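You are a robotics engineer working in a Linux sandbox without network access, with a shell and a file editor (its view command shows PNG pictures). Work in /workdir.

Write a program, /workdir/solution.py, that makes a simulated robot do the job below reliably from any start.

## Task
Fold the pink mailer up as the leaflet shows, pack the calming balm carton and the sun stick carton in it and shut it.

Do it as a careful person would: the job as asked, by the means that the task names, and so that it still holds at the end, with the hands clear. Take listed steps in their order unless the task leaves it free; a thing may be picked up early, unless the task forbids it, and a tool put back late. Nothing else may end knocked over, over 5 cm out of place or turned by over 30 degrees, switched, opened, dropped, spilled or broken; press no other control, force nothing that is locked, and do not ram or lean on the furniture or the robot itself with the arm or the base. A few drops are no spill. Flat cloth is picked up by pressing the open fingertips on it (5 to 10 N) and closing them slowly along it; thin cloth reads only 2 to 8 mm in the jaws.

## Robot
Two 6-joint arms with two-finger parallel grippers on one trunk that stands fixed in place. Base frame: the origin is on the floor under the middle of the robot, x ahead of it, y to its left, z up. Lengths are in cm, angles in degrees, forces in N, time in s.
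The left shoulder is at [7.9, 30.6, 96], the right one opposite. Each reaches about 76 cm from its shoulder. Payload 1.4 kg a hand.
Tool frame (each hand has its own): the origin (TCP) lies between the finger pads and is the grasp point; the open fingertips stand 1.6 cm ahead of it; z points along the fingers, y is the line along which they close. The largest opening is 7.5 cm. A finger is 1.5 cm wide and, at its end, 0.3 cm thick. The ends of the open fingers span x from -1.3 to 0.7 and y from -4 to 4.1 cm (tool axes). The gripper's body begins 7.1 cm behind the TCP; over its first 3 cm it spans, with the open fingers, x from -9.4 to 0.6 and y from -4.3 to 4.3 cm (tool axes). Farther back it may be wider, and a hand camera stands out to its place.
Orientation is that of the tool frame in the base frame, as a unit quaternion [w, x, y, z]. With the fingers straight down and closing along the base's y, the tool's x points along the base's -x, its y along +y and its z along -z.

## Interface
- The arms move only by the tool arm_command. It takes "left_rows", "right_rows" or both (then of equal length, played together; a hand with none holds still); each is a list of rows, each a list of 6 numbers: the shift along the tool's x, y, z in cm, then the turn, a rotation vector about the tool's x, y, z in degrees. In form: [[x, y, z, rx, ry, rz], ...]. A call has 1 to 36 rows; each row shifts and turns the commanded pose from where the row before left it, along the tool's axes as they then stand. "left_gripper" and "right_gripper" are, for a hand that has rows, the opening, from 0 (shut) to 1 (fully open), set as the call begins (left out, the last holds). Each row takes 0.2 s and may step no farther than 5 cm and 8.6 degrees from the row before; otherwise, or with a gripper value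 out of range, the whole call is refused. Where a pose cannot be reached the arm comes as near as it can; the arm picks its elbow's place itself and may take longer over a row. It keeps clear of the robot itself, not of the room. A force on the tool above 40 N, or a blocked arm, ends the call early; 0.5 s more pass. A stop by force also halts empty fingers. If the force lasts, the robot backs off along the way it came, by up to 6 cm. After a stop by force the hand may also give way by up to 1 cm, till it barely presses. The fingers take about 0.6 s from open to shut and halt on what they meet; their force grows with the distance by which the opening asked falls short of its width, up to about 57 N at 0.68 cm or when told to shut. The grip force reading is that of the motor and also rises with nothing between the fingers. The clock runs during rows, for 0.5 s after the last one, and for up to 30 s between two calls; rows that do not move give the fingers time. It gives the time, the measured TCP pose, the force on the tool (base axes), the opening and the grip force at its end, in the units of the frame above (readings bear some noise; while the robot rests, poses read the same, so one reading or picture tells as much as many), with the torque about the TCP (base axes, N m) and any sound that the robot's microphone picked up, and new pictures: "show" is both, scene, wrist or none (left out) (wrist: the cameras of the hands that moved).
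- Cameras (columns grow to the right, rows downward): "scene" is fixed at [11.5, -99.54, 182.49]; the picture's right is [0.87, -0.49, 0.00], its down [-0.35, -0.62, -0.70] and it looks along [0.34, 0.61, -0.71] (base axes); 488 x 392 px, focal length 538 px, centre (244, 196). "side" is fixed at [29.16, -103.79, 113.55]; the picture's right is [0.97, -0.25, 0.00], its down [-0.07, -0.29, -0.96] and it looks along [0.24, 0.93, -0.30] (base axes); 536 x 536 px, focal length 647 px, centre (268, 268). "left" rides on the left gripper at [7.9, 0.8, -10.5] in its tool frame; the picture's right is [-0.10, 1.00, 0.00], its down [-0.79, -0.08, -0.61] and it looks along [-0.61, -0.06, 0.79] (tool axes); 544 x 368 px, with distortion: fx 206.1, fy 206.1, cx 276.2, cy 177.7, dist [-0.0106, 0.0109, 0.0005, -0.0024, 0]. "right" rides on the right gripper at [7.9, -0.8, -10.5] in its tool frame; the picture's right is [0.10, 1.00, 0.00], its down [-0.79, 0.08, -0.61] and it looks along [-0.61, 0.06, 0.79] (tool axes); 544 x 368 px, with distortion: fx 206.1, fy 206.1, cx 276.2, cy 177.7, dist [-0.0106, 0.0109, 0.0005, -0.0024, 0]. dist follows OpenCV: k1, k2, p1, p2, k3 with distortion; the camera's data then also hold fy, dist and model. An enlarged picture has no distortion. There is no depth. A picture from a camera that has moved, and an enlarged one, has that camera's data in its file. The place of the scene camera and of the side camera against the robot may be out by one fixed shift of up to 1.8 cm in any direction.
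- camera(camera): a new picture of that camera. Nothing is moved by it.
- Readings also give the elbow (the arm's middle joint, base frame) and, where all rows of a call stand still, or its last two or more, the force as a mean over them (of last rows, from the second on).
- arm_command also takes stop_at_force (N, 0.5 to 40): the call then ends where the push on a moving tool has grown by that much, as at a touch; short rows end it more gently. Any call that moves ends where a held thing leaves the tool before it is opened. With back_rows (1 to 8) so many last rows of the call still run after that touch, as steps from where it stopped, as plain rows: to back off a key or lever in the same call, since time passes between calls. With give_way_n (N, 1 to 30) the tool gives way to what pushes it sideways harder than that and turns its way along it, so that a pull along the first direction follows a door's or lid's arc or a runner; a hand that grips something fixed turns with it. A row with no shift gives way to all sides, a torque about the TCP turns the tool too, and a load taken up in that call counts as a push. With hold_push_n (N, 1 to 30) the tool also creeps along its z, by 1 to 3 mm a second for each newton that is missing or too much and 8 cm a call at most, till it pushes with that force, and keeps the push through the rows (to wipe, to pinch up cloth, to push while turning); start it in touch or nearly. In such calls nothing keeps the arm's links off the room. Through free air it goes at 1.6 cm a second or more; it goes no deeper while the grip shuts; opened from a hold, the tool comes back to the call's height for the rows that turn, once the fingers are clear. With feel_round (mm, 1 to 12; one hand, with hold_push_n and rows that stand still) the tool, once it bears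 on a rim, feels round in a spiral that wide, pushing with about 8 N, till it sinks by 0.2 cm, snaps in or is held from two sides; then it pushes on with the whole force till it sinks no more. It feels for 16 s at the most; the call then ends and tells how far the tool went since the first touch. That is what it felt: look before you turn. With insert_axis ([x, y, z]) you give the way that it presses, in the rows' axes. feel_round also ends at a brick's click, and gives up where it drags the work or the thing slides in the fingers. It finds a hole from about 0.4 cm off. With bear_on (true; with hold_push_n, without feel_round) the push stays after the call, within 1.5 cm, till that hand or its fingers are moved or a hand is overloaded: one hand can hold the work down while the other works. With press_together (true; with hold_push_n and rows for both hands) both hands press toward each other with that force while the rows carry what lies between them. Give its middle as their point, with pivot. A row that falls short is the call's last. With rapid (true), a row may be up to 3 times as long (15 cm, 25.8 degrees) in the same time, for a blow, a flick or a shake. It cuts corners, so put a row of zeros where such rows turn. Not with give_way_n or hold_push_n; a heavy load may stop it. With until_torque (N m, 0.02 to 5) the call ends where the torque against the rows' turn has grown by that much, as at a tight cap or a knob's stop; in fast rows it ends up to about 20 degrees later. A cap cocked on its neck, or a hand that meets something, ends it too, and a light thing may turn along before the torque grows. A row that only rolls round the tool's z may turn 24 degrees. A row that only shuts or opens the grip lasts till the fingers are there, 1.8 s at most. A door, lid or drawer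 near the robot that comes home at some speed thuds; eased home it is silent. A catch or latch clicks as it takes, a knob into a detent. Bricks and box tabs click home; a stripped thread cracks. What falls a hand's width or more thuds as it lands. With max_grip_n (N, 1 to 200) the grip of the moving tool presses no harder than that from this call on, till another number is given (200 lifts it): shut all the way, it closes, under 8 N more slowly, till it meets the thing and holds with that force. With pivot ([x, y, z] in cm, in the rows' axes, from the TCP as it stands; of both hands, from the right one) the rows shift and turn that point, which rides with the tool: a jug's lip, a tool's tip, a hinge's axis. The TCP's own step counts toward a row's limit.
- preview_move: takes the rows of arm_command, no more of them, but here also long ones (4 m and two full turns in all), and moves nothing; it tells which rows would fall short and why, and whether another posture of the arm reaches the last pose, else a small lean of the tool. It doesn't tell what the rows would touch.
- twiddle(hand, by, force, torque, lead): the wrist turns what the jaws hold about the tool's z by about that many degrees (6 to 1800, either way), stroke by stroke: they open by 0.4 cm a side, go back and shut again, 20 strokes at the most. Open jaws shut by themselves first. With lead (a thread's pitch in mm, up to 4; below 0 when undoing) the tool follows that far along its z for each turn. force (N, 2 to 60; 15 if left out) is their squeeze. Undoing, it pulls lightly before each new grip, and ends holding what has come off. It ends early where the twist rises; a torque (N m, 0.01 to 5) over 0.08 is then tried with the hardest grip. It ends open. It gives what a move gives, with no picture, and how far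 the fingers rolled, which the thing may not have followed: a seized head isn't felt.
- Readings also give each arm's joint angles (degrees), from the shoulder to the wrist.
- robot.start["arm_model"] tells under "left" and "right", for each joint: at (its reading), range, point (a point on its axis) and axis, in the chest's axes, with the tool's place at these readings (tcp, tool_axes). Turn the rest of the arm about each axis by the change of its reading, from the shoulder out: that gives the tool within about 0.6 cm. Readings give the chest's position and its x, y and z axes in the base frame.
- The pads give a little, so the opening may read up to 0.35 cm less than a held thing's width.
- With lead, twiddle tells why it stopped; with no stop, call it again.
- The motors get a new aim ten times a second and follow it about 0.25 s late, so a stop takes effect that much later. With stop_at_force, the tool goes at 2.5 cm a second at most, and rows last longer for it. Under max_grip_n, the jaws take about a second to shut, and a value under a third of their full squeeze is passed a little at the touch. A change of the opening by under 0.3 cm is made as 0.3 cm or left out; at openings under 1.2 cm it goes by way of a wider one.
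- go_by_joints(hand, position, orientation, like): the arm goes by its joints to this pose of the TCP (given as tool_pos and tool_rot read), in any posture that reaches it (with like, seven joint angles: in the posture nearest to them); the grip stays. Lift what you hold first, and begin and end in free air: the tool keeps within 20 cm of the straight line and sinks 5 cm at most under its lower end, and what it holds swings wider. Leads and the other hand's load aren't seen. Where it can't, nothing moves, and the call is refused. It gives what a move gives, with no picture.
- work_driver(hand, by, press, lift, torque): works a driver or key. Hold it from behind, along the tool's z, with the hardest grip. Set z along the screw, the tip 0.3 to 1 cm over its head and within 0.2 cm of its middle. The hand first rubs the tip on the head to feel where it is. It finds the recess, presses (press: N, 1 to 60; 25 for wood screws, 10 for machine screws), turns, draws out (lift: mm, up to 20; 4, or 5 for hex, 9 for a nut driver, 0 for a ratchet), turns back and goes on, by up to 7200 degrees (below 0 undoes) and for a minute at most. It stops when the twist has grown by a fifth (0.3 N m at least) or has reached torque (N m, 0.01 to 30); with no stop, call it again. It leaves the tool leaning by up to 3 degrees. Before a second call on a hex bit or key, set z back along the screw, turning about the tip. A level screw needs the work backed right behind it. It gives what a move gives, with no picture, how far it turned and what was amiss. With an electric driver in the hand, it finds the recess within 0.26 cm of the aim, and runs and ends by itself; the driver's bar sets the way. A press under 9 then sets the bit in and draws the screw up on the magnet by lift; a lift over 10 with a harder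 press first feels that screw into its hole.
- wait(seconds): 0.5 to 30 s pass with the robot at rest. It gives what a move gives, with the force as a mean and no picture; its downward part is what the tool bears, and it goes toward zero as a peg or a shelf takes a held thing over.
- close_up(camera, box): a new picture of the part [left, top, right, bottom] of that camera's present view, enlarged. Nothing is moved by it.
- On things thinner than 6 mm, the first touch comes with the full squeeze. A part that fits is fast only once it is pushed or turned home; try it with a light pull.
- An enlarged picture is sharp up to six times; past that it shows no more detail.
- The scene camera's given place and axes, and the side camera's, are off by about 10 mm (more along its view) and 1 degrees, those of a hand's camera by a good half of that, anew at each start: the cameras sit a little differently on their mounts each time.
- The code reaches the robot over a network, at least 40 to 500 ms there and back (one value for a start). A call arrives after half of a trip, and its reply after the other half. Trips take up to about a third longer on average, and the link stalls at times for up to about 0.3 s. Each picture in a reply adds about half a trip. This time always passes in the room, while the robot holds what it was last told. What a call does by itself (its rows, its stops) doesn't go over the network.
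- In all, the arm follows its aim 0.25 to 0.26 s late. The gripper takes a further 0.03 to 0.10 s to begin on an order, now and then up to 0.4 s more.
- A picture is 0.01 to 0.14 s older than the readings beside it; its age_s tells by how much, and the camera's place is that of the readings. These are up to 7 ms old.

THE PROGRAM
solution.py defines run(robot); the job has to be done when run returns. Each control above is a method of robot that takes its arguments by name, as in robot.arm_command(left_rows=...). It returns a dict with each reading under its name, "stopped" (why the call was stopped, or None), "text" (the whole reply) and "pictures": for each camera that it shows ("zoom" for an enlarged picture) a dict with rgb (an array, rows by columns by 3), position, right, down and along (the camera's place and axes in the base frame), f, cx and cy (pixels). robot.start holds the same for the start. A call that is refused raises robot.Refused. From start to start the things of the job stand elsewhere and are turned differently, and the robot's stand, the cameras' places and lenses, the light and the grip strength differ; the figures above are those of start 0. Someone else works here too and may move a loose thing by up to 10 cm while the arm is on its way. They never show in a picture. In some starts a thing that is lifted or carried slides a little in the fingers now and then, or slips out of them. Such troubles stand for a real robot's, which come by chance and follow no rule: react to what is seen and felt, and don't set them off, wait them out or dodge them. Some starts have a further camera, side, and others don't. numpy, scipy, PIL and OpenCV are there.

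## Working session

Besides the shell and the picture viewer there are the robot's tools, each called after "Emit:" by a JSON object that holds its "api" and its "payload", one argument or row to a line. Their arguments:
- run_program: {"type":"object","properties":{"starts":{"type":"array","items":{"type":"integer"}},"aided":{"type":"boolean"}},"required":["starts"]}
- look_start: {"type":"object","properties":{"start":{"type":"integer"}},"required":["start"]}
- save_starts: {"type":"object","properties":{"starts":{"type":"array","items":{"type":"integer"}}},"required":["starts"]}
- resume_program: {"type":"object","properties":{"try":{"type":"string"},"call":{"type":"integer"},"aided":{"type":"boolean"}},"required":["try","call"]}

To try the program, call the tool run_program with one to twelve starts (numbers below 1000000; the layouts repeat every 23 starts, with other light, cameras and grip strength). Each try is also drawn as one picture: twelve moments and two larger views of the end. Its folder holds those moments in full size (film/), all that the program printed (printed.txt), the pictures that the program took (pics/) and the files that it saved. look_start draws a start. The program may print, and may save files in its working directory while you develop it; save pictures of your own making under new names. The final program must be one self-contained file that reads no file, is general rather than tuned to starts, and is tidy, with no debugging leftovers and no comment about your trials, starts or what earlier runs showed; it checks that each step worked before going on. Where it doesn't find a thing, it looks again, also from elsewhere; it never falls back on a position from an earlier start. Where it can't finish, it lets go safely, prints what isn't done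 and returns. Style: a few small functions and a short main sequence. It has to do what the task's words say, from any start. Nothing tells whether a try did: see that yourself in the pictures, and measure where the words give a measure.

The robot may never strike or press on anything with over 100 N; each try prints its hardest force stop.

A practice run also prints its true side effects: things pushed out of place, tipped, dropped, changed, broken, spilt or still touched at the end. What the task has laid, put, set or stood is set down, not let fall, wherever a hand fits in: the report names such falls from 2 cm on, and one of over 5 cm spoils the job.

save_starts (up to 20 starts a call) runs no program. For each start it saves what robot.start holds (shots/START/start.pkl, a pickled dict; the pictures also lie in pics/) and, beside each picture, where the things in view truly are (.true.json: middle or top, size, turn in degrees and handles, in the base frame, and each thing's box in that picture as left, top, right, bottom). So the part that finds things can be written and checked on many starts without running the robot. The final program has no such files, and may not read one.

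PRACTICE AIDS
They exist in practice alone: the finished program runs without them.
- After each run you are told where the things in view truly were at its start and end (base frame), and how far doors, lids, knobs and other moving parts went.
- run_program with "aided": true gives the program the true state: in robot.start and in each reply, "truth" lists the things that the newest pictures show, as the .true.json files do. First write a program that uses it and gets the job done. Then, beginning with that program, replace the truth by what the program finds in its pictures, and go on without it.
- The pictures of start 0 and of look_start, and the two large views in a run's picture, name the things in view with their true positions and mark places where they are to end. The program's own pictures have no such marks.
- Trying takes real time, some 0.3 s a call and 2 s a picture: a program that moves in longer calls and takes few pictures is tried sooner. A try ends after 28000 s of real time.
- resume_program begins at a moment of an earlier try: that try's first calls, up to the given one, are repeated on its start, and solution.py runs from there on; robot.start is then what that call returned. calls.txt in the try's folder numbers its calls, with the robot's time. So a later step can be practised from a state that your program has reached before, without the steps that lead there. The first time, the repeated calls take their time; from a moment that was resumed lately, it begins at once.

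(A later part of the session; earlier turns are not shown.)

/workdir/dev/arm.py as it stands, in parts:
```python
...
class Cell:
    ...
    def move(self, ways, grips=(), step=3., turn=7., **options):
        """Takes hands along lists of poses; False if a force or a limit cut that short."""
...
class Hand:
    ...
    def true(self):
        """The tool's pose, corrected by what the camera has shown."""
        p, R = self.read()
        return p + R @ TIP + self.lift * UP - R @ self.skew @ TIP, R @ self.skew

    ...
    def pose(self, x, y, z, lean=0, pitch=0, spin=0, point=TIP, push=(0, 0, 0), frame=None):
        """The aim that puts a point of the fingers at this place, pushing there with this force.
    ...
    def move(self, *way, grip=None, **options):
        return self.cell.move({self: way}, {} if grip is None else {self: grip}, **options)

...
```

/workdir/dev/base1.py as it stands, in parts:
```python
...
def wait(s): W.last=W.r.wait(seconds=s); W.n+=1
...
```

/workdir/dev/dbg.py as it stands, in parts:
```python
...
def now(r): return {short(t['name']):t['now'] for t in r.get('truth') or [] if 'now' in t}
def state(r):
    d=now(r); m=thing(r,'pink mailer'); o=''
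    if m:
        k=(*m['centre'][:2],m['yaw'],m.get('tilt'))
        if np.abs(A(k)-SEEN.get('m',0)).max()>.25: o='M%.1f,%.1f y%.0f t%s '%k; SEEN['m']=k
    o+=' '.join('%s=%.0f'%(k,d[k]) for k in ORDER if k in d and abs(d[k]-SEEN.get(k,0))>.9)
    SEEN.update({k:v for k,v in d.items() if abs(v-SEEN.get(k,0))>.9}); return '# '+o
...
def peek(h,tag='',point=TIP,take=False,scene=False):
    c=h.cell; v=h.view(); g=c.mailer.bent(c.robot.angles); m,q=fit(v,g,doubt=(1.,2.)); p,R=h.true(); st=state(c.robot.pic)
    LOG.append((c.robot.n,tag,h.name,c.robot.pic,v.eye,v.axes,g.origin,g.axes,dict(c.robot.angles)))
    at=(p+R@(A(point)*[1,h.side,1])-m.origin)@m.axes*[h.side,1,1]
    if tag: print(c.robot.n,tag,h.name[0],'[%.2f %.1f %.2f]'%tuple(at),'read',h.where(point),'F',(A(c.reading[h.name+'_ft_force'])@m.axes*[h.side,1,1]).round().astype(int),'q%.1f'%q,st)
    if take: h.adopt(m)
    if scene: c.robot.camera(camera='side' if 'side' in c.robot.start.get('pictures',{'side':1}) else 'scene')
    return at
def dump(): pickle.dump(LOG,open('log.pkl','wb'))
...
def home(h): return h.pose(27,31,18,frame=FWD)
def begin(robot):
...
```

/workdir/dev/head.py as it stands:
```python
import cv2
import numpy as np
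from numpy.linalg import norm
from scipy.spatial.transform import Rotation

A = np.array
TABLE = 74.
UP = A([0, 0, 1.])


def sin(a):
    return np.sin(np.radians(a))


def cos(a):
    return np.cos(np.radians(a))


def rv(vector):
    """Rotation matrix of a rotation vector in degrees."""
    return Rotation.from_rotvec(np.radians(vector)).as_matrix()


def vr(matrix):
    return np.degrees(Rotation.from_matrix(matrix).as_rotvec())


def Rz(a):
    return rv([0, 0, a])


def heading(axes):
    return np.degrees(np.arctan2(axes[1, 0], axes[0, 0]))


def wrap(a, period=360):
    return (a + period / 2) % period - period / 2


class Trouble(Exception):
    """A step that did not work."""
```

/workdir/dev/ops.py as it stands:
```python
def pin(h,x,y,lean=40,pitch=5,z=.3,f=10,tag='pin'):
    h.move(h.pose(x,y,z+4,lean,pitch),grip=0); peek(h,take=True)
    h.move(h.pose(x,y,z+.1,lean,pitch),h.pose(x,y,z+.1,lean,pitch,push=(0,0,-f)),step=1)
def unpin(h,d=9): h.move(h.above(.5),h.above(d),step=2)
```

```bash
cd /workdir; cat dev/arm.py dev/dbg.py dev/ops.py dev/b.sh; cat dev/e10.py 2>/dev/null || cat e10.py
```

```text
# ---------------------------------------------------------------- the hands
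TIP = A([.05, 0, 1.6])                                  # end of the shut fingers, tool axes
DOWN = A([[0, -1, 0], [-1, 0, 0], [0, 0, -1.]])         # fingers down, camera toward the mailer's front
STIFFNESS = (75, 75, 75, 10, 10, 10)                    # N m / rad, from the shoulder to the wrist


class Cell:
    """The robot, its last readings and what is known of the mailer."""

    def __init__(self, robot):
        self.robot, self.reading, self.mailer = robot, robot.start, None
        self.hands = self.left, self.right = Hand(self, 'left'), Hand(self, 'right')

    def move(self, ways, grips=(), step=3., turn=7., **options):
        """Takes hands along lists of poses; False if a force or a limit cut that short."""
        rows = {hand: hand.rows(way, step, turn) for hand, way in ways.items()}
        count = max(map(len, rows.values()))
        options.update({hand.name + '_gripper': width / 7.5 for hand, width in dict(grips).items()})
        for i in range(0, count, 36):
            self.reading = self.robot.arm_command(**options, **{
                hand.name + '_rows': (r + [[0.] * 6] * (count - len(r)))[i:i + 36] for hand, r in rows.items()})
            if self.reading['stopped'] or 'out of reach' in self.reading['text']:
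                for hand in ways:
                    hand.aim = hand.read()
                return False
        return True


class Hand:
    """Places are given for the right hand in the mailer's frame; the left hand mirrors them."""

    def __init__(self, cell, name):
        self.cell, self.name, self.side = cell, name, 1 if name == 'right' else -1
        self.aim = self.read()
        self.mount, self.skew, self.lift = np.zeros(3), np.eye(3), 0.     # errors of camera and readings

    def read(self):
        w, *xyz = self.cell.reading[self.name + '_tool_rot']
        return A(self.cell.reading[self.name + '_tool_pos'], float), Rotation.from_quat([*xyz, w]).as_matrix()

    def width(self):
        return self.cell.reading[self.name + '_grip_width']

    def true(self):
        """The tool's pose, corrected by what the camera has shown."""
        p, R = self.read()
        return p + R @ TIP + self.lift * UP - R @ self.skew @ TIP, R @ self.skew

    def where(self, point=TIP):
        (p, R), m = self.true(), self.cell.mailer
        return (p + R @ (A(point) * [1, self.side, 1]) - m.origin) @ m.axes * [self.side, 1, 1]

    def joints(self, p, R):
        """A point on each joint's axis and its direction, with the tool at this pose."""
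        hub = A([6, -30 * self.side, 96.])
        wrist = p - R @ [4.4, 0, 16.6]
        out = (wrist - hub) * [1, 1, 0] / norm((wrist - hub)[:2])
        across = np.cross(UP, out)
        link = R[:, 2] - across * (across @ R[:, 2])
        link /= norm(link)
        shoulder, forearm_end = hub + 2 * out, wrist - 7.4 * link
        span = forearm_end - shoulder
        bend = np.arccos(np.clip((span @ span + 26.4 ** 2 - 25.2 ** 2) / (2 * 26.4 * norm(span)), -1, 1))
        elbow = shoulder + 26.4 * rv(-np.degrees(bend) * across) @ span / norm(span)
        return [(hub, UP), (shoulder, across), (elbow, across), (forearm_end, across),
                (wrist, np.cross(link, across)), (wrist, R[:, 2])]

    def pose(self, x, y, z, lean=0, pitch=0, spin=0, point=TIP, push=(0, 0, 0), frame=None):
        """The aim that puts a point of the fingers at this place, pushing there with this force.
        The hand leans to its own side by lean and toward the mailer's front by pitch."""
        frame = frame or self.cell.mailer
        axes, point = frame.axes * [self.side, 1, 1], A(point) * [1, self.side, 1]
        R = axes @ rv([pitch, 0, 0]) @ rv([0, lean, 0]) @ Rz(spin) @ DOWN * [1, self.side, 1]
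        tip = frame.origin + axes @ [x, y, z] - self.lift * UP + R @ (TIP - point)
        R = R @ self.skew.T
        shift, twist = np.zeros(3), np.zeros(3)
        for (on, axis), k in zip(self.joints(tip - R @ TIP, R), STIFFNESS):
            give = axis @ np.cross(tip + R @ (point - TIP) - on, axes @ push) / 100 / k
            shift, twist = shift + give * np.cross(axis, tip - on), twist + give * axis
        R = rv(np.degrees(twist)) @ R
        return tip + shift - R @ TIP, R

    def rows(self, way, step, turn):
        rows, (p, R) = [], self.aim
        for goal, facing in way:
            twist = vr(R.T @ facing)
            count = int(max(norm(goal - p) / step, norm(twist) / turn)) + 1
            for _ in range(count):
                rows.append([float(v) for v in (*R.T @ (goal - p) / count, *twist / count)])
                R = R @ rv(twist / count)
            p = goal
        self.aim = p, R
        return rows

    def move(self, *way, grip=None, **options):
        return self.cell.move({self: way}, {} if grip is None else {self: grip}, **options)

    def above(self, height):
        p, R = self.read()
        return p + height * UP, R

    def view(self):
        """A picture from the hand's camera, with the camera where it truly is."""
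        view = View(self.cell.robot.camera(camera=self.name)['pictures'][self.name])
        (p, R), (q, S) = self.read(), self.true()
        view.eye = q + S @ R.T @ (view.eye + self.mount @ view.axes - p)
        view.axes = view.axes @ R @ S.T
        return view

    def find_mount(self):
        """The camera's true place on the hand follows from where it sees the open fingertips."""
        self.mount = np.zeros(3)
        view, (p, R), half = self.view(), self.true(), self.width() / 2 + .15
        tips = p + A([[.65, -half, 1.6], [.65, half, 1.6]]) @ R.T
        pixels = fingertips(view, view.project(tips))
        if pixels is not None:
            self.mount = view.axes @ (eye_from_tips(view, tips, pixels) - view.eye)
        return pixels is not None and norm(self.mount) < 3

    def adopt(self, seen):
        """Takes the mailer as seen; any tilt or height of it is an error of this hand's readings."""
        (p, R), level = self.true(), rv(np.degrees(np.cross(seen.axes[:, 2], UP)))
        tip = p + R @ TIP
        origin = tip + level @ (seen.origin - tip)
        self.skew, self.lift = self.skew @ R.T @ level @ R, self.lift + TABLE - origin[2]
        self.cell.mailer = Mailer([*origin[:2], TABLE], Rz(heading(level @ seen.axes)), seen.angles)

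import pickle
np.set_printoptions(precision=1, suppress=True, linewidth=200)
LOG=[]; SEEN={}
SH={'front wall':'F','back wall':'B','lid':'L','tuck flap':'T'}
ORDER='F B L T lG rG lFE rFE lBE rBE lO lW lI rO rW rI'.split()
LONG={'F':'front','B':'back','L':'lid','T':'tuck'}
for s,n in(('l','left '),('r','right ')): LONG.update({s+k:n+v for k,v in dict(G='wing',FE='front ear',BE='back ear',O='outer',W='top',I='inner').items()})
def short(n):
    n=n[12:]
    if n in SH: return SH[n]
    s,r=n.split(' ',1); return s[0]+{'front ear':'FE','back ear':'BE','outer wall':'O','wall top':'W','inner wall':'I','lid wing':'G'}[r]
def thing(r,n):
    t=[t for t in r.get('truth') or [] if t['name']==n]; return t[0] if t else None
def now(r): return {short(t['name']):t['now'] for t in r.get('truth') or [] if 'now' in t}
def state(r):
    d=now(r); m=thing(r,'pink mailer'); o=''
    if m:
        k=(*m['centre'][:2],m['yaw'],m.get('tilt'))
        if np.abs(A(k)-SEEN.get('m',0)).max()>.25: o='M%.1f,%.1f y%.0f t%s '%k; SEEN['m']=k
    o+=' '.join('%s=%.0f'%(k,d[k]) for k in ORDER if k in d and abs(d[k]-SEEN.get(k,0))>.9)
    SEEN.update({k:v for k,v in d.items() if abs(v-SEEN.get(k,0))>.9}); return '# '+o
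class Spy:
    def __init__(s,r): s.r=r; s.start=r.start; s.Refused=r.Refused; s.n=0; s.pic=r.start; s.angles={LONG[k]:v for k,v in now(r.start).items()}
    def __getattr__(s,k):
        def f(**a):
            r=getattr(s.r,k)(**a); s.n+=1; t=r.get('text','')
            if r.get('pictures'): s.pic=r; s.angles.update({LONG[k]:v for k,v in now(r).items()})
            bad=[l[:5]+l[l.find('('):] for l in t.split('\n') if 'out of reach' in l]
            if r.get('stopped') or bad: print('  !!',s.n,(r.get('stopped') or '')[:100],bad)
            for l in t.split('\n'):
                if 'sound' in l or 'hear' in l or 'click' in l: print('  ~',s.n,l[:120])
            return r
        return f
def truth_mailer(c):
    t=thing(c.robot.pic,'pink mailer'); return Mailer([*t['centre'][:2],74],Rz(t['yaw']),c.robot.angles)
def peek(h,tag='',point=TIP,take=False,scene=False):
    c=h.cell; v=h.view(); g=c.mailer.bent(c.robot.angles); m,q=fit(v,g,doubt=(1.,2.)); p,R=h.true(); st=state(c.robot.pic)
    LOG.append((c.robot.n,tag,h.name,c.robot.pic,v.eye,v.axes,g.origin,g.axes,dict(c.robot.angles)))
    at=(p+R@(A(point)*[1,h.side,1])-m.origin)@m.axes*[h.side,1,1]
    if tag: print(c.robot.n,tag,h.name[0],'[%.2f %.1f %.2f]'%tuple(at),'read',h.where(point),'F',(A(c.reading[h.name+'_ft_force'])@m.axes*[h.side,1,1]).round().astype(int),'q%.1f'%q,st)
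    if take: h.adopt(m)
    if scene: c.robot.camera(camera='side' if 'side' in c.robot.start.get('pictures',{'side':1}) else 'scene')
    return at
def dump(): pickle.dump(LOG,open('log.pkl','wb'))
FWD=Mailer([0,0,74],Rz(-90))
def home(h): return h.pose(27,31,18,frame=FWD)
def begin(robot):
    c=Cell(Spy(robot)); c.move({h:[h.above(3),home(h)] for h in c.hands},{h:7.5 for h in c.hands})
    for h in c.hands:
        h.find_mount()
    c.robot.camera(camera='scene'); t=c.mailer=truth_mailer(c)
    for h in c.hands:
        v=h.view(); m,q=fit(v,t.bent(c.robot.angles),reaches=(20,14,9,6,4,2,2)); h.adopt(m); R=h.true()[1]
        h.skew=h.skew@R.T@Rz(wrap(heading(t.axes)-heading(c.mailer.axes)))@R
        print(h.name,'mount',h.mount,'skew',vr(h.skew),'lift %.2f q%.2f'%(h.lift,q))
    c.mailer=t.bent(c.robot.angles)
    return c,c.left,c.right
def pin(h,x,y,lean=40,pitch=5,z=.3,f=10,tag='pin'):
    h.move(h.pose(x,y,z+4,lean,pitch),grip=0); peek(h,take=True)
    h.move(h.pose(x,y,z+.1,lean,pitch),h.pose(x,y,z+.1,lean,pitch,push=(0,0,-f)),step=1)
def unpin(h,d=9): h.move(h.above(.5),h.above(d),step=2)
cd /workdir; cat dev/head.py dev/vis.py dev/arm.py dev/dbg.py dev/ops.py dev/$1 > solution.py; python3 -c "exec(open('solution.py').read())"
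def test(h,edge,y,name,lean,pitch,down,push):
    T=(.65 if pitch>3 else -.55 if pitch<-3 else .05,-3.75,1.6); g=lambda x,z,F=(0,0,0):h.pose(x,y,z,lean,pitch,0,T,F); x0=edge+.7
    h.move(g(x0,1.5),grip=7.5); peek(h,'',T,True)
    h.move(g(x0,.5),g(x0,0,(0,0,-down-1)),step=1); a=peek(h,'',T)
    h.move(g(edge,0,(-down*.7,0,-down)),g(edge,0,(-push-down*.7,0,-down)),step=.4); b=peek(h,'',T); L=edge-(8.48 if 'E' in name else 7.72)
    out=[]
    for z in (.3,.9):
        h.move(g(edge,z,(-push,0,1)),step=.4); p=peek(h,'',T); out.append('%.2f %.2f e%.2f'%(p[0]-edge,p[2],L*sin(now(h.cell.robot.pic)[name])))
    print(name,(lean,pitch,down,push),'touch %.2f %.2f push %.2f %.2f |'%(a[0]-edge,a[2],b[0]-edge,b[2]),' | '.join(out))
    h.move(g(x0+.5,2),step=2)
def run(robot):
    c,L,R=begin(robot)
    pin(L,1,2); R.move(R.pose(15,8.8,5))
    for lean,pitch,down,push in ((8,0,1,6),(8,0,3,6),(8,0,3,3),(8,0,3,9),(3,0,3,5),(15,0,3,5),(25,0,3,5),(8,12,3,5),(8,-10,3,5),(-1,0,3,5)):
        test(R,13.7,8.5,'rBE',lean,pitch,down,push)
    dump()
```

```bash
cd /workdir; cat runs/022_start21/printed.txt; ls runs/022_start21 | head; cat dev/vt.py; cat dev/mont.py
```

```text
left mount [-0.7 -0.3  1.3] skew [-2.  -0.4  2.2] lift 0.12 q0.86
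right mount [-0.  -0.4  1.9] skew [ 1.6 -0.3  2.7] lift 0.58 q0.94
rBE (8, 0, 1, 6) touch 0.86 0.27 push -0.06 0.28 | -0.05 0.32 e0.00 | -0.06 0.53 e0.18
rBE (8, 0, 3, 6) touch 0.83 0.29 push -0.05 0.31 | -0.04 0.28 e0.03 | -0.07 0.30 e0.04
rBE (8, 0, 3, 3) touch 0.79 0.28 push -0.04 0.30 | -0.01 0.35 e0.05 | -0.06 0.47 e0.15
rBE (8, 0, 3, 9) touch 0.81 0.29 push -0.07 0.31 | -0.05 0.37 e0.07 | -0.03 0.33 e0.07
rBE (3, 0, 3, 5) touch 0.82 0.26 push -0.06 0.28 | -0.04 0.27 e0.02 | -0.06 0.30 e0.04
rBE (15, 0, 3, 5) touch 0.87 0.30 push -0.05 0.38 | -0.03 0.39 e0.03 | -0.06 0.52 e0.17
rBE (25, 0, 3, 5) touch 0.95 0.28 push -0.02 0.44 | -0.00 0.40 e0.02 | 0.01 0.49 e0.07
rBE (8, 12, 3, 5) touch 1.14 0.27 push -0.05 0.29 | -0.02 0.28 e0.05 | -0.04 0.33 e0.06
rBE (8, -10, 3, 5) touch 0.70 0.32 push -0.09 0.34 | -0.07 0.37 e0.05 | -0.08 0.49 e0.05
rBE (-1, 0, 3, 5) touch 0.74 0.60 push -0.03 0.47 | -0.07 0.57 e0.09 | -0.05 0.55 e0.09
calls.txt
film
film.png
log.pkl
pics
printed.txt
solution.py
for f in 'head vis arm dbg'.split(): exec(open('/workdir/dev/%s.py'%f).read())
import sys,json,time; sys.path.insert(0,'/workdir/dev'); from mont import mont
def draw(v,m,col=(0,255,0),im=None,k=1):
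    if im is None: im=cv2.resize(v.rgb[...,::-1].astype(np.uint8),None,fx=k,fy=k,interpolation=cv2.INTER_CUBIC)
    for p in visible_rim(v,m)[1]: cv2.circle(im,tuple(np.int32(np.round((p+.5)*k-.5))),0 if k==1 else 1,col,-1)
    return im
def entry(e):
    n,tag,h,r,eye,axes,o,ax,ang=e; v=View(r['pictures'][h]); v.eye,v.axes=eye,axes; return v,Mailer(o,ax,ang)
import cv2,numpy as np,sys,os
def mont(files,out,cols=3,scale=1.0,label=True):
    ims=[cv2.imread(x) if isinstance(x,str) else x for x in files]
    if scale!=1: ims=[cv2.resize(i,None,fx=scale,fy=scale,interpolation=cv2.INTER_AREA if scale<1 else cv2.INTER_CUBIC) for i in ims]
    for i,f in zip(ims,files):
        if isinstance(f,str) and label: cv2.putText(i,os.path.basename(f)[:-4],(3,14),0,.5,(0,255,255),1)
    H=max(i.shape[0] for i in ims); W=max(i.shape[1] for i in ims)
    ims=[cv2.copyMakeBorder(i,0,H-i.shape[0],0,W-i.shape[1],0) for i in ims]
    while len(ims)%cols: ims.append(ims[0]*0)
    cv2.imwrite(out,np.vstack([np.hstack(ims[i:i+cols]) for i in range(0,len(ims),cols)]))
if __name__=='__main__':
    mont(sys.argv[3:],'/workdir/m0.png',int(sys.argv[1]),float(sys.argv[2]))
```

View /workdir/start0/pics/000_scene.png

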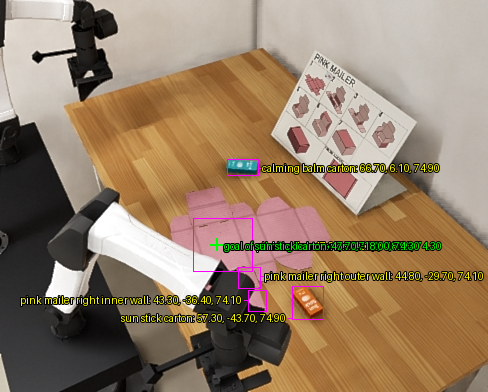

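```bash
cd /workdir
cat > dev/e11.py <<'E'
def lift(h,hinge,edge,y,name,lean=9,pitch=0,push=7,end=70):
    T=(.65 if pitch>3 else -.55 if pitch<-3 else .05,-3.75,1.6); g=lambda x,z,F=(0,0,0):h.pose(x,y,z,lean,pitch,0,T,F); x0=edge+.7; L=edge-hinge
    h.move(g(x0,5),g(x0,1.5),grip=7.5); peek(h,'',T,True)
    h.move(g(x0,.5),g(x0,0,(0,0,-3)),step=1)
    h.move(g(edge,0,(-2,0,-2)),g(edge,0,(-push-1,0,-2)),step=.5); b=peek(h,'',T)
    way=[]
    for a in (0,10,20,30,40):
        f=push*min(1,(50-a)/30)
        way.append(g(hinge+L*cos(a),L*sin(a),(-f*cos(a)-2*sin(a),0,-f*sin(a)+2*cos(a))))
    h.move(*way,step=1); p=peek(h,'',T); n=now(h.cell.robot.pic)
    print(name,'push %.2f %.2f | end %.2f %.2f'%(b[0]-edge,b[2],p[0]-hinge,p[2]),{k:round(v) for k,v in n.items() if abs(v)>1.5 and (k[0] in 'FBLT' or k[0]==name[0])},state(h.cell.robot.pic)[:20])
    h.move(g(x0+.5,4),g(x0+.5,9),step=2)
def run(robot):
    c,L,R=begin(robot)
    for h,o,s in ((R,L,'r'),(L,R,'l')):
        pin(o,1,8.8); lift(h,8.48,13.7,8.5,s+'BE'); unpin(o,4)
        pin(o,1,17,45,20); lift(h,7.72,13.05,18.6,s+'G',pitch=22); unpin(o,4)
        pin(o,1,0); lift(h,15.5,21.85,0,s+'I'); unpin(o,4)
        pin(o,1,-8.5,40,-5); lift(h,8.48,13.7,-8.5,s+'FE',pitch=-5); unpin(o)
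        c.move({x:[home(x)] for x in c.hands})
    dump()
E
sh dev/b.sh e11.py; python3 -c "
import json;d=json.load(open('/workdir/shots/21/pics/000_scene.true.json')) if 0 else None
"; ls shots/21 shots/21/pics; tail -5 runs/022_start21/calls.txt | cut -c1-200
```

```text
shots/21:
pics
start.pkl

shots/21/pics:
000_left.json
000_left.png
000_left.true.json
000_right.json
000_right.png
000_right.true.json
000_scene.json
000_scene.png
000_scene.true.json
000_side.json
000_side.png
000_side.true.json
116 129.9 s arm_command
117 130.1 s camera
118 131.3 s arm_command
119 131.5 s camera
120 133.0 s arm_command
```

Emit:
{"api": "run_program", "payload": {
  "starts": [21],
  "aided": true
}}

```text
start 21: the program ran to its end; ended at 160 s after 104 calls; force stops 0; side effects: none; picture: runs/023_start21/film.png
truly, at the start (base frame, cm): pink mailer middle [33.1, 8.2, 74.1], turned -102.0 degrees; calming balm carton middle [50.4, 34.7, 74.9], turned -177.0 degrees; pink mailer inside top [33.5, 8.1, 74.3], turned -102.0 degrees; sun stick carton middle [37.8, -24.7, 74.9], turned 82.0 degrees; pink mailer right wall top middle [29.8, -7.0, 74.1], turned to 0.0 degrees (shut 90.0, open 0.0); pink mailer right outer wall middle [30.6, -3.6, 74.1], turned to -0.0 degrees (shut 90.0, open 0.0); pink mailer right inner wall middle [29.1, -10.3, 74.1], turned to 0.0 degrees (shut 90.0, open 0.0); pink mailer right front ear middle [22.3, -0.7, 74.1], turned to -0.0 degrees (shut 90.0, open 0.0); pink mailer right back ear middle [39.2, -4.4, 74.1], turned to 0.0 degrees (shut 90.0, open 0.0); pink mailer front wall middle [24.6, 10.0, 74.1], turned to 0.0 degrees (shut 90.0, open 0.0); pink mailer back wall middle [41.7, 6.3, 74.1], turned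 to -0.0 degrees (shut 90.0, open 0.0); pink mailer right lid wing middle [48.1, -5.4, 74.1], turned to 0.0 degrees (shut 90.0, open 0.0); pink mailer lid middle [50.2, 4.4, 74.1], turned to -0.0 degrees (shut 90.0, open 0.0); pink mailer left front ear middle [27.0, 20.8, 74.1], turned to -0.0 degrees (shut 90.0, open 0.0); pink mailer left outer wall middle [35.7, 19.9, 74.1], turned to -0.0 degrees (shut 90.0, open 0.0); pink mailer left back ear middle [43.9, 17.1, 74.1], turned to 0.0 degrees (shut 90.0, open 0.0)
truly, at the end (base frame, cm): pink mailer middle [33.4, 6.4, 74.2], turned -97.0 degrees; calming balm carton middle [50.4, 34.7, 74.9], turned -177.0 degrees; pink mailer inside top [33.8, 6.4, 74.3], turned -97.0 degrees; sun stick carton middle [37.8, -24.7, 74.9], turned 82.0 degrees; pink mailer left inner wall middle [35.6, 25.2, 74.2], turned to -0.1 degrees (shut 90.0, open 0.0); pink mailer left wall top middle [35.2, 21.8, 74.2], turned to -0.2 degrees (shut 90.0, open 0.0); pink mailer left outer wall middle [34.8, 18.4, 74.2], turned to 0.1 degrees (shut 90.0, open 0.0); pink mailer left front ear middle [26.1, 18.4, 74.2], turned to 0.1 degrees (shut 90.0, open 0.0); pink mailer right inner wall middle [31.1, -12.3, 74.2], turned to -0.1 degrees (shut 90.0, open 0.0); pink mailer left back ear middle [43.3, 16.3, 74.4], turned to 4.8 degrees (shut 90.0, open 0.0); pink mailer right wall top middle [31.5, -8.9, 74.2], turned to -0.2 degrees (shut 90.0, open 0.0); pink mailer front wall middle [24.7, 7.5, 74.2], turned to -0.0 degrees (shut 90.0, open 0.0); pink mailer right outer wall middle [31.9, -5.5, 74.2], turned to 0.2 degrees (shut 90.0, open 0.0); pink mailer right back ear middle [40.7, -5.5, 74.3], turned to 3.3 degrees (shut 90.0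, open 0.0); pink mailer back wall middle [42.1, 5.4, 74.2], turned to -0.0 degrees (shut 90.0, open 0.0); pink mailer left lid wing middle [51.9, 14.3, 74.2], turned to 0.0 degrees (shut 90.0, open 0.0)
truly, parts that move: pink mailer right wall top turns from 90 (shut) to 0 (open) degrees: 0 at the start, -0.2 to 9 on the way, -0.2 at the end; pink mailer right outer wall turns from 90 (shut) to 0 (open) degrees: -0 at the start, -0 to 6.7 on the way, 0.2 at the end; pink mailer right inner wall turns from 90 (shut) to 0 (open) degrees: 0 at the start, -0.1 to 8.5 on the way, -0.1 at the end; pink mailer right front ear turns from 90 (shut) to 0 (open) degrees: -0 at the start, -0 to 0.5 on the way, 0.5 at the end; pink mailer right back ear turns from 90 (shut) to 0 (open) degrees: 0 at the start, 0 to 3.3 on the way, 3.3 at the end; pink mailer front wall turns from 90 (shut) to 0 (open) degrees: 0 at the start, 0 to 0 on the way, -0 at the end; pink mailer back wall turns from 90 (shut) to 0 (open) degrees: -0 at the start, -0 to -0 on the way, -0 at the end; pink mailer right lid wing turns from 90 (shut) to 0 (open) degrees: 0 at the start, 0 to 0 on the way, 0 at the end
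left mount [-0.7 -0.3  1.3] skew [-2.  -0.3  2.3] lift 0.14 q0.84
right mount [-0.  -0.4  1.9] skew [ 1.6 -0.3  2.7] lift 0.59 q0.92
rBE push -0.07 0.44 | end 3.16 3.05 {'rBE': 3} # 
rG push -0.04 0.40 | end 2.88 3.46 {'rBE': 3} # 
rI push 0.02 0.32 | end 5.77 3.69 {'rI': 8, 'rW': 9, 'rO': 7, 'rBE': 3} # 
rFE push -0.06 0.22 | end 1.82 3.38 {'rBE': 3} # 
lBE push -0.13 0.23 | end 3.30 2.80 {'lBE': 5} # 
lG push -0.15 0.34 | end 2.45 2.68 {'lBE': 5} # 
lI push -0.07 0.32 | end 5.73 3.67 {'lI': 8, 'lW': 8, 'lO': 7, 'lBE': 5} # 
  !! 94  ["right(row 2: the arm would meet the robot's body; short by 0.9 cm and 0.0 degrees)"]
lFE push -0.03 0.26 | end 5.18 3.04 {'lBE': 5} #
```

```bash
cd /workdir; cat > dev/e12.py <<'E'
def lift(h,hinge,edge,y,name,lean=9,pitch=0,push=7,down=4,spin=0,wait=0,top=(0,8,16)):
    T=(.65 if pitch>3 else -.55 if pitch<-3 else .05,-3.75,1.6); g=lambda x,z,F=(0,0,0):h.pose(x,y,z,lean,pitch,spin,T,F); x0=edge+.7; L=edge-hinge
    h.move(g(x0,1.5),grip=7.5); peek(h,'',T,True)
    def rel():
        p=peek(h,'',T); a=now(h.cell.robot.pic)[name]; d=p-[hinge,0,.15]; F=A(h.cell.reading[h.name+'_ft_force'])@h.cell.mailer.axes*[h.side,1,1]
        return '%.0f:%.2f,%.2f(%.0f,%.0f)'%(a,d[0]*cos(a)+d[2]*sin(a)-L,d[2]*cos(a)-d[0]*sin(a)+.15,F[0],F[2])
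    h.move(g(x0,.5),g(x0,-.1,(0,0,-down)),step=1); out=[rel()]
    h.move(g(edge,-.1,(-down*.6,0,-down)),g(edge,-.1,(-push-down*.5,0,-down)),step=.5); out+=[rel()]
    for a in top:
        f=push
        h.move(g(hinge+L*cos(a),L*sin(a),(-f*cos(a)-1.5*sin(a),0,-f*sin(a)+1.5*cos(a))),step=.6); out+=[rel()]
    if wait: h.cell.robot.wait(seconds=wait); out+=[rel()]
    print((lean,pitch,spin,push,down),*out)
    h.move(g(x0+.5,2),step=2)
def run(robot):
    c,L,R=begin(robot)
    for h,o,s in ((R,L,'r'),):
        pin(o,2,8.8,f=16); h.move(h.pose(11,8.8,6))
        for k in (dict(wait=4),dict(push=4,wait=4),dict(push=11),dict(lean=3),dict(lean=20),dict(pitch=10,spin=10),dict(pitch=10,spin=-10),dict(down=8),dict(top=(0,8,14,20,26,32,38))):
            lift(h,8.48,13.7,8.5,s+'BE',**k)
        unpin(o,4)
    dump()
E
sh dev/b.sh e12.py
```

```text
(no output)
```

Emit:
{"api": "run_program", "payload": {
  "starts": [21],
  "aided": true
}}

```text
start 21: the program ran to its end; ended at 149 s after 140 calls; force stops 0; side effects: none; picture: runs/024_start21/film.png
truly, at the start (base frame, cm): pink mailer middle [33.1, 8.2, 74.1], turned -102.0 degrees; calming balm carton middle [50.4, 34.7, 74.9], turned -177.0 degrees; pink mailer inside top [33.5, 8.1, 74.3], turned -102.0 degrees; sun stick carton middle [37.8, -24.7, 74.9], turned 82.0 degrees; pink mailer right wall top middle [29.8, -7.0, 74.1], turned to 0.0 degrees (shut 90.0, open 0.0); pink mailer right outer wall middle [30.6, -3.6, 74.1], turned to -0.0 degrees (shut 90.0, open 0.0); pink mailer right inner wall middle [29.1, -10.3, 74.1], turned to 0.0 degrees (shut 90.0, open 0.0); pink mailer right front ear middle [22.3, -0.7, 74.1], turned to -0.0 degrees (shut 90.0, open 0.0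); pink mailer right back ear middle [39.2, -4.4, 74.1], turned to 0.0 degrees (shut 90.0, open 0.0); pink mailer front wall middle [24.6, 10.0, 74.1], turned to 0.0 degrees (shut 90.0, open 0.0); pink mailer back wall middle [41.7, 6.3, 74.1], turned to -0.0 degrees (shut 90.0, open 0.0); pink mailer right lid wing middle [48.1, -5.4, 74.1], turned to 0.0 degrees (shut 90.0, open 0.0); pink mailer lid middle [50.2, 4.4, 74.1], turned to -0.0 degrees (shut 90.0, open 0.0); pink mailer left front ear middle [27.0, 20.8, 74.1], turned to -0.0 degrees (shut 90.0, open 0.0); pink mailer left outer wall middle [35.7, 19.9, 74.1], turned to -0.0 degrees (shut 90.0, open 0.0); pink mailer left back ear middle [43.9, 17.1, 74.1], turned to 0.0 degrees (shut 90.0, open 0.0)
truly, at the end (base frame, cm): pink mailer middle [33.1, 8.2, 74.2], turned -102.0 degrees; calming balm carton middle [50.4, 34.7, 74.9], turned -177.0 degrees; pink mailer inside top [33.5, 8.1, 74.3], turned -102.0 degrees; sun stick carton middle [37.8, -24.7, 74.9], turned 82.0 degrees; pink mailer right back ear middle [39.3, -4.4, 74.2], turned to 0.0 degrees (shut 90.0, open 0.0); pink mailer back wall middle [41.8, 6.3, 74.2], turned to -0.0 degrees (shut 90.0, open 0.0); pink mailer right outer wall middle [30.6, -3.5, 74.2], turned to 0.0 degrees (shut 90.0, open 0.0); pink mailer left back ear middle [44.0, 17.1, 74.2], turned to 0.0 degrees (shut 90.0, open 0.0); pink mailer right wall top middle [29.9, -6.9, 74.2], turned to -0.0 degrees (shut 90.0, open 0.0); pink mailer right lid wing middle [48.1, -5.3, 74.2], turned to 0.0 degrees (shut 90.0, open 0.0); pink mailer lid middle [50.2, 4.5, 74.2], turned to 0.0 degrees (shut 90.0, open 0.0); pink mailer right inner wall middle [29.1, -10.3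, 74.2], turned to 0.0 degrees (shut 90.0, open 0.0); pink mailer left lid wing middle [52.4, 14.3, 74.2], turned to 0.0 degrees (shut 90.0, open 0.0); pink mailer left outer wall middle [35.7, 19.9, 74.2], turned to 0.0 degrees (shut 90.0, open 0.0); pink mailer left wall top middle [36.4, 23.3, 74.2], turned to -0.0 degrees (shut 90.0, open 0.0); pink mailer right front ear middle [22.3, -0.7, 74.2], turned to -0.0 degrees (shut 90.0, open 0.0)
truly, parts that move: pink mailer right wall top turns from 90 (shut) to 0 (open) degrees: 0 at the start, 0 to 0 on the way, -0 at the end; pink mailer right outer wall turns from 90 (shut) to 0 (open) degrees: -0 at the start, -0 to -0 on the way, 0 at the end; pink mailer right inner wall turns from 90 (shut) to 0 (open) degrees: 0 at the start, 0 to 0 on the way, 0 at the end; pink mailer right front ear turns from 90 (shut) to 0 (open) degrees: -0 at the start, -0 to -0 on the way, -0 at the end; pink mailer right back ear turns from 90 (shut) to 0 (open) degrees: 0 at the start, 0 to 15 on the way, 0 at the end; pink mailer front wall turns from 90 (shut) to 0 (open) degrees: 0 at the start, 0 to 0 on the way, -0 at the end; pink mailer back wall turns from 90 (shut) to 0 (open) degrees: -0 at the start, -0 to -0 on the way, -0 at the end; pink mailer right lid wing turns from 90 (shut) to 0 (open) degrees: 0 at the start, 0 to 0 on the way, 0 at the end
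left mount [-0.7 -0.3  1.3] skew [-2.  -0.3  2.3] lift 0.14 q0.84
right mount [-0.  -0.4  1.9] skew [ 1.6 -0.3  2.7] lift 0.59 q0.92
(9, 0, 0, 7, 4) 0:1.06,0.44(0,5) -0:-0.08,0.41(7,8) 0:-0.05,0.42(6,3) 0:-0.05,0.41(7,0) 0:-0.03,0.41(7,-0) 0:-0.03,0.41(7,-0)
(9, 0, 0, 4, 4) 0:0.81,0.31(1,8) -0:-0.04,0.44(7,5) 0:-0.04,0.43(4,-0) 0:-0.04,0.45(3,-1) 5:-0.04,0.28(4,-1) 6:-0.05,0.29(4,-1)
(9, 0, 0, 11, 4) 0:0.65,0.33(-1,7) -0:-0.05,0.39(14,11) 0:-0.04,0.43(11,4) 0:-0.04,0.44(10,2) -0:-0.05,0.43(9,1)
(3, 0, 0, 7, 4) 0:0.72,0.26(-1,8) -0:-0.07,0.27(8,7) 0:-0.07,0.34(4,2) 0:-0.07,0.31(6,-0) 0:-0.05,0.31(6,-1)
(20, 0, 0, 7, 4) 0:0.80,0.27(0,7) 0:-0.03,0.37(10,7) 0:-0.03,0.36(7,1) 0:-0.03,0.34(7,-1) 3:0.02,0.27(6,-2)
(9, 10, 10, 7, 4) 0:0.87,0.27(3,5) 1:0.09,0.27(12,8) 1:0.07,0.30(6,2) 1:0.07,0.29(7,-0) 2:0.10,0.24(7,-1)
(9, 10, -10, 7, 4) 1:0.82,0.27(-0,8) 1:-0.07,0.33(10,5) 1:-0.05,0.31(7,1) 1:-0.05,0.33(7,0) 2:-0.07,0.30(8,-2)
(9, 0, 0, 7, 8) 0:0.67,0.32(2,9) -0:-0.04,0.40(12,12) 0:-0.03,0.40(6,0) 1:-0.04,0.39(8,-0) 1:-0.05,0.42(6,-2)
(9, 0, 0, 7, 4) 0:0.73,0.30(1,8) -0:-0.04,0.41(10,7) 0:-0.04,0.42(8,-0) 0:-0.04,0.40(7,-0) 0:-0.03,0.40(7,0) 3:-0.02,0.38(7,-0) 5:-0.01,0.38(6,-1) 9:-0.04,0.34(7,-0) 15:0.02,0.34(9,0)
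```

```bash
cd /workdir
cat > dev/e13.py <<'E'
def peel(h,hinge,edge,y,name,lean=9,pitch=0,push=7,end=70,lead=3):
    T=(.65 if pitch>3 else -.55 if pitch<-3 else .05,-3.75,1.6); g=lambda x,z,F=(0,0,0):h.pose(x,y,z,lean,pitch,0,T,F); x0=edge+.8; L=edge-hinge
    h.move(g(x0,6),g(x0,1.5),grip=7.5); peek(h,'',T,True)
    h.move(g(x0,.5),g(x0,-.1,(0,0,-3)),g(edge,-.1,(-2,0,-3)),g(edge,-.1,(-push-1,0,-2)),step=.6); b=peek(h,'',T)
    h.move(*[g(hinge+L*cos(a),L*sin(a),(-push*cos(a)-lead*sin(a),0,-push*sin(a)+lead*cos(a))) for a in range(0,end+1,10)],step=1); p=peek(h,'',T); n=now(h.cell.robot.pic)
    show=lambda n:{k:round(v) for k,v in n.items() if abs(v)>1.5 and (k[0] in 'FBLT' or k[0]==name[0])}
    h.move(g(hinge+L*cos(end)+1,L+2),g(x0,L+2),step=2); peek(h,'',T)
    print(name,'push %.2f %.2f | end %.2f %.2f'%(b[0]-edge,b[2],p[0]-hinge,p[2]),show(n),'rest',show(now(h.cell.robot.pic)))
def wing(h,y=18.6,pitch=20):
    g=lambda x,z,lean,F=(0,0,0):h.pose(x,y,z,lean,pitch,push=F)
    h.move(g(14.2,6,35),g(14.2,1,35),grip=0); peek(h,'w0',take=True)
    h.move(g(14.2,.8,35),g(10.8,.8,35),step=1.5); peek(h,'w1')
    h.move(*[g(7.72+3.3*cos(a)+.4*sin(a),.3+3.3*sin(a)-.4*cos(a),35) for a in range(20,161,20)],step=1.5); peek(h,'w2')
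    h.move(g(4.4,.9,35,(0,0,-3))); peek(h,'w3')
    h.move(g(4.4,7,35),g(8,9,35),step=2); peek(h,'w4')
def run(robot):
    c,L,R=begin(robot)
    pin(L,1,17.5,42,20,f=15); peel(R,7.72,13.05,18.6,'rG',pitch=22); unpin(L,6); L.move(L.pose(13,18,8,20,22))
    pin(R,1,17.5,42,20,f=15); peel(L,7.72,13.05,18.6,'lG',pitch=22); wing(L); unpin(R,6); R.move(R.pose(14,18,8,35,20))
    pin(L,1,17.5,20,20,f=15); wing(R); unpin(L)
    c.move({x:[home(x)] for x in c.hands}); c.robot.camera(camera='side'); print(state(c.robot.pic))
    dump()
E
sh dev/b.sh e13.py
```

```text
(no output)
```

Emit:
{"api": "run_program", "payload": {
  "starts": [21],
  "aided": true
}}

```text
start 21: the program ran to its end; ended at 83 s after 58 calls; force stops 0; side effects: none; picture: runs/025_start21/film.png
truly, at the start (base frame, cm): pink mailer middle [33.1, 8.2, 74.1], turned -102.0 degrees; calming balm carton middle [50.4, 34.7, 74.9], turned -177.0 degrees; pink mailer inside top [33.5, 8.1, 74.3], turned -102.0 degrees; sun stick carton middle [37.8, -24.7, 74.9], turned 82.0 degrees; pink mailer right wall top middle [29.8, -7.0, 74.1], turned to 0.0 degrees (shut 90.0, open 0.0); pink mailer right outer wall middle [30.6, -3.6, 74.1], turned to -0.0 degrees (shut 90.0, open 0.0); pink mailer right inner wall middle [29.1, -10.3, 74.1], turned to 0.0 degrees (shut 90.0, open 0.0); pink mailer right front ear middle [22.3, -0.7, 74.1], turned to -0.0 degrees (shut 90.0, open 0.0); pink mailer right back ear middle [39.2, -4.4, 74.1], turned to 0.0 degrees (shut 90.0, open 0.0); pink mailer front wall middle [24.6, 10.0, 74.1], turned to 0.0 degrees (shut 90.0, open 0.0); pink mailer back wall middle [41.7, 6.3, 74.1], turned to -0.0 degrees (shut 90.0, open 0.0);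 pink mailer right lid wing middle [48.1, -5.4, 74.1], turned to 0.0 degrees (shut 90.0, open 0.0); pink mailer lid middle [50.2, 4.4, 74.1], turned to -0.0 degrees (shut 90.0, open 0.0); pink mailer left front ear middle [27.0, 20.8, 74.1], turned to -0.0 degrees (shut 90.0, open 0.0); pink mailer left outer wall middle [35.7, 19.9, 74.1], turned to -0.0 degrees (shut 90.0, open 0.0); pink mailer left back ear middle [43.9, 17.1, 74.1], turned to 0.0 degrees (shut 90.0, open 0.0)
truly, at the end (base frame, cm): pink mailer middle [33.5, 8.1, 74.2], turned -99.0 degrees; calming balm carton middle [50.4, 34.7, 74.9], turned -177.0 degrees; pink mailer inside top [33.9, 8.0, 74.3], turned -99.0 degrees; sun stick carton middle [37.8, -24.7, 74.9], turned 82.0 degrees; pink mailer left inner wall middle [36.5, 26.8, 74.2], turned to -0.0 degrees (shut 90.0, open 0.0); pink mailer left wall top middle [36.0, 23.4, 74.2], turned to -0.0 degrees (shut 90.0, open 0.0); pink mailer left front ear middle [26.7, 20.3, 74.2], turned to 0.0 degrees (shut 90.0, open 0.0); pink mailer left outer wall middle [35.4, 19.9, 74.2], turned to 0.0 degrees (shut 90.0, open 0.0); pink mailer left back ear middle [43.8, 17.6, 74.2], turned to 0.1 degrees (shut 90.0, open 0.0); pink mailer right inner wall middle [30.6, -10.6, 74.2], turned to -0.0 degrees (shut 90.0, open 0.0); pink mailer front wall middle [24.9, 9.5, 74.2], turned to 0.0 degrees (shut 90.0, open 0.0); pink mailer right wall top middle [31.1, -7.2, 74.2], turned to -0.0 degrees (shut 90.0, open 0.0); pink mailer right outer wall middle [31.7, -3.8, 74.2], turned to 0.0 degrees (shut 90.0, open 0.0); pink mailer back wall middle [42.3, 6.7, 74.2], turned to -0.0 degrees (shut 90.0, open 0.0); pink mailer left lid wing middle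 [52.2, 14.3, 76.0], turned to 53.6 degrees (shut 90.0, open 0.0); pink mailer right back ear middle [40.4, -4.1, 74.2], turned to 0.1 degrees (shut 90.0, open 0.0)
truly, parts that move: pink mailer right wall top turns from 90 (shut) to 0 (open) degrees: 0 at the start, 0 to 0 on the way, -0 at the end; pink mailer right outer wall turns from 90 (shut) to 0 (open) degrees: -0 at the start, -0 to -0 on the way, 0 at the end; pink mailer right inner wall turns from 90 (shut) to 0 (open) degrees: 0 at the start, 0 to 0 on the way, -0 at the end; pink mailer right front ear turns from 90 (shut) to 0 (open) degrees: -0 at the start, -0 to -0 on the way, -0 at the end; pink mailer right back ear turns from 90 (shut) to 0 (open) degrees: 0 at the start, 0 to 0.1 on the way, 0.1 at the end; pink mailer front wall turns from 90 (shut) to 0 (open) degrees: 0 at the start, 0 to 0 on the way, 0 at the end; pink mailer back wall turns from 90 (shut) to 0 (open) degrees: -0 at the start, -0 to -0 on the way, -0 at the end; pink mailer right lid wing turns from 90 (shut) to 0 (open) degrees: 0 at the start, 0 to 46 on the way, 41 at the end
left mount [-0.8 -0.3  1.3] skew [-2.  -0.3  2.2] lift 0.15 q0.85
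right mount [-0.  -0.4  1.9] skew [ 1.6 -0.3  2.7] lift 0.60 q0.94
rG push -0.08 0.32 | end 3.72 4.13 {'rG': 46} rest {'rG': 20}
lG push -0.05 0.34 | end 4.49 3.12 {'lG': 32} rest {'lG': 12}
32 w0 l [13.86 18.8 0.97] read [14.3 18.7  1.3] F [-1  0  0] q0.9 # 
34 w1 l [12.73 18.7 0.50] read [12.4 18.6  0.5] F [5 1 1] q0.9 # 
36 w2 l [7.81 19.5 2.27] read [ 6.8 19.5  2.2] F [ 3 -3  1] q0.8 # lG=105
38 w3 l [8.07 19.5 0.26] read [ 7.4 19.3  0.4] F [ 5 -1  5] q0.9 # lG=76
40 w4 l [8.40 18.5 8.08] read [ 8.1 18.4  8.3] F [-1 -4  1] q1.0 # lG=54
47 w0 r [14.26 18.7 1.53] read [14.  18.6  1.3] F [ 0 -1  2] q1.0 # 
49 w1 r [12.55 18.8 0.37] read [12.3 18.5  0.5] F [ 7 -3  2] q0.9 # rG=14
51 w2 r [12.83 18.7 0.44] read [11.  19.5  0.5] F [17 -5 10] q1.0 # M33.5,8.1 y-99 t0 
53 w3 r [12.83 18.7 0.46] read [11.  19.4  0.3] F [19 -4 18] q1.0 # 
55 w4 r [9.28 17.7 8.24] read [ 8.1 18.4  8.6] F [-2  4  0] q1.0 # rG=41
#
```

```bash
cd /workdir; ls runs/025_start21/pics | tr '\n' ' '; python3 dev/mont.py 3 0.9 runs/025_start21/pics/0{34,36,49}_*.png; ls runs/025_start21/film
```

```text
000_left.json 000_left.png 000_right.json 000_right.png 000_scene.json 000_scene.png 000_side.json 000_side.png 002_left.json 002_left.png 003_right.json 003_right.png 004_scene.json 004_scene.png 005_left.json 005_left.png 006_right.json 006_right.png 008_left.json 008_left.png 012_right.json 012_right.png 015_right.json 015_right.png 017_right.json 017_right.png 020_right.json 020_right.png 025_right.json 025_right.png 029_left.json 029_left.png 031_left.json 031_left.png 034_left.json 034_left.png 036_left.json 036_left.png 038_left.json 038_left.png 041_left.json 041_left.png 043_left.json 043_left.png 045_left.json 045_left.png 048_left.json 048_left.png 053_left.json 053_left.png 057_right.json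 057_right.png 059_right.json 059_right.png 061_right.json 061_right.png 064_right.json 064_right.png 066_right.json 066_right.png 070_side.json 070_side.png 00_0s.png
01_4s.png
02_19s.png
03_25s.png
04_31s.png
05_37s.png
06_51s.png
07_57s.png
08_63s.png
09_68s.png
10_80s.png
11_83s.png[ WARN:0@0.020] global loadsave.cpp:275 findDecoder imread_('runs/025_start21/pics/049_*.png'): can't open/read file: check file path/integrity
Traceback (most recent call last):
  File "/workdir/dev/mont.py", line 12, in <module>
    mont(sys.argv[3:],'/workdir/m0.png',int(sys.argv[1]),float(sys.argv[2]))
    ~~~~^^^^^^^^^^^^^^^^^^^^^^^^^^^^^^^^^^^^^^^^^^^^^^^^^^^^^^^^^^^^^^^^^^^^
  File "/workdir/dev/mont.py", line 4, in mont
    if scale!=1: ims=[cv2.resize(i,None,fx=scale,fy=scale,interpolation=cv2.INTER_AREA if scale<1 else cv2.INTER_CUBIC) for i in ims]
                      ~~~~~~~~~~^^^^^^^^^^^^^^^^^^^^^^^^^^^^^^^^^^^^^^^^^^^^^^^^^^^^^^^^^^^^^^^^^^^^^^^^^^^^^^^^^^^^^^^
cv2.error: OpenCV(4.12.0) /io/opencv/modules/imgproc/src/resize.cpp:4208: error: (-215:Assertion failed) !ssize.empty() in function 'resize'
```

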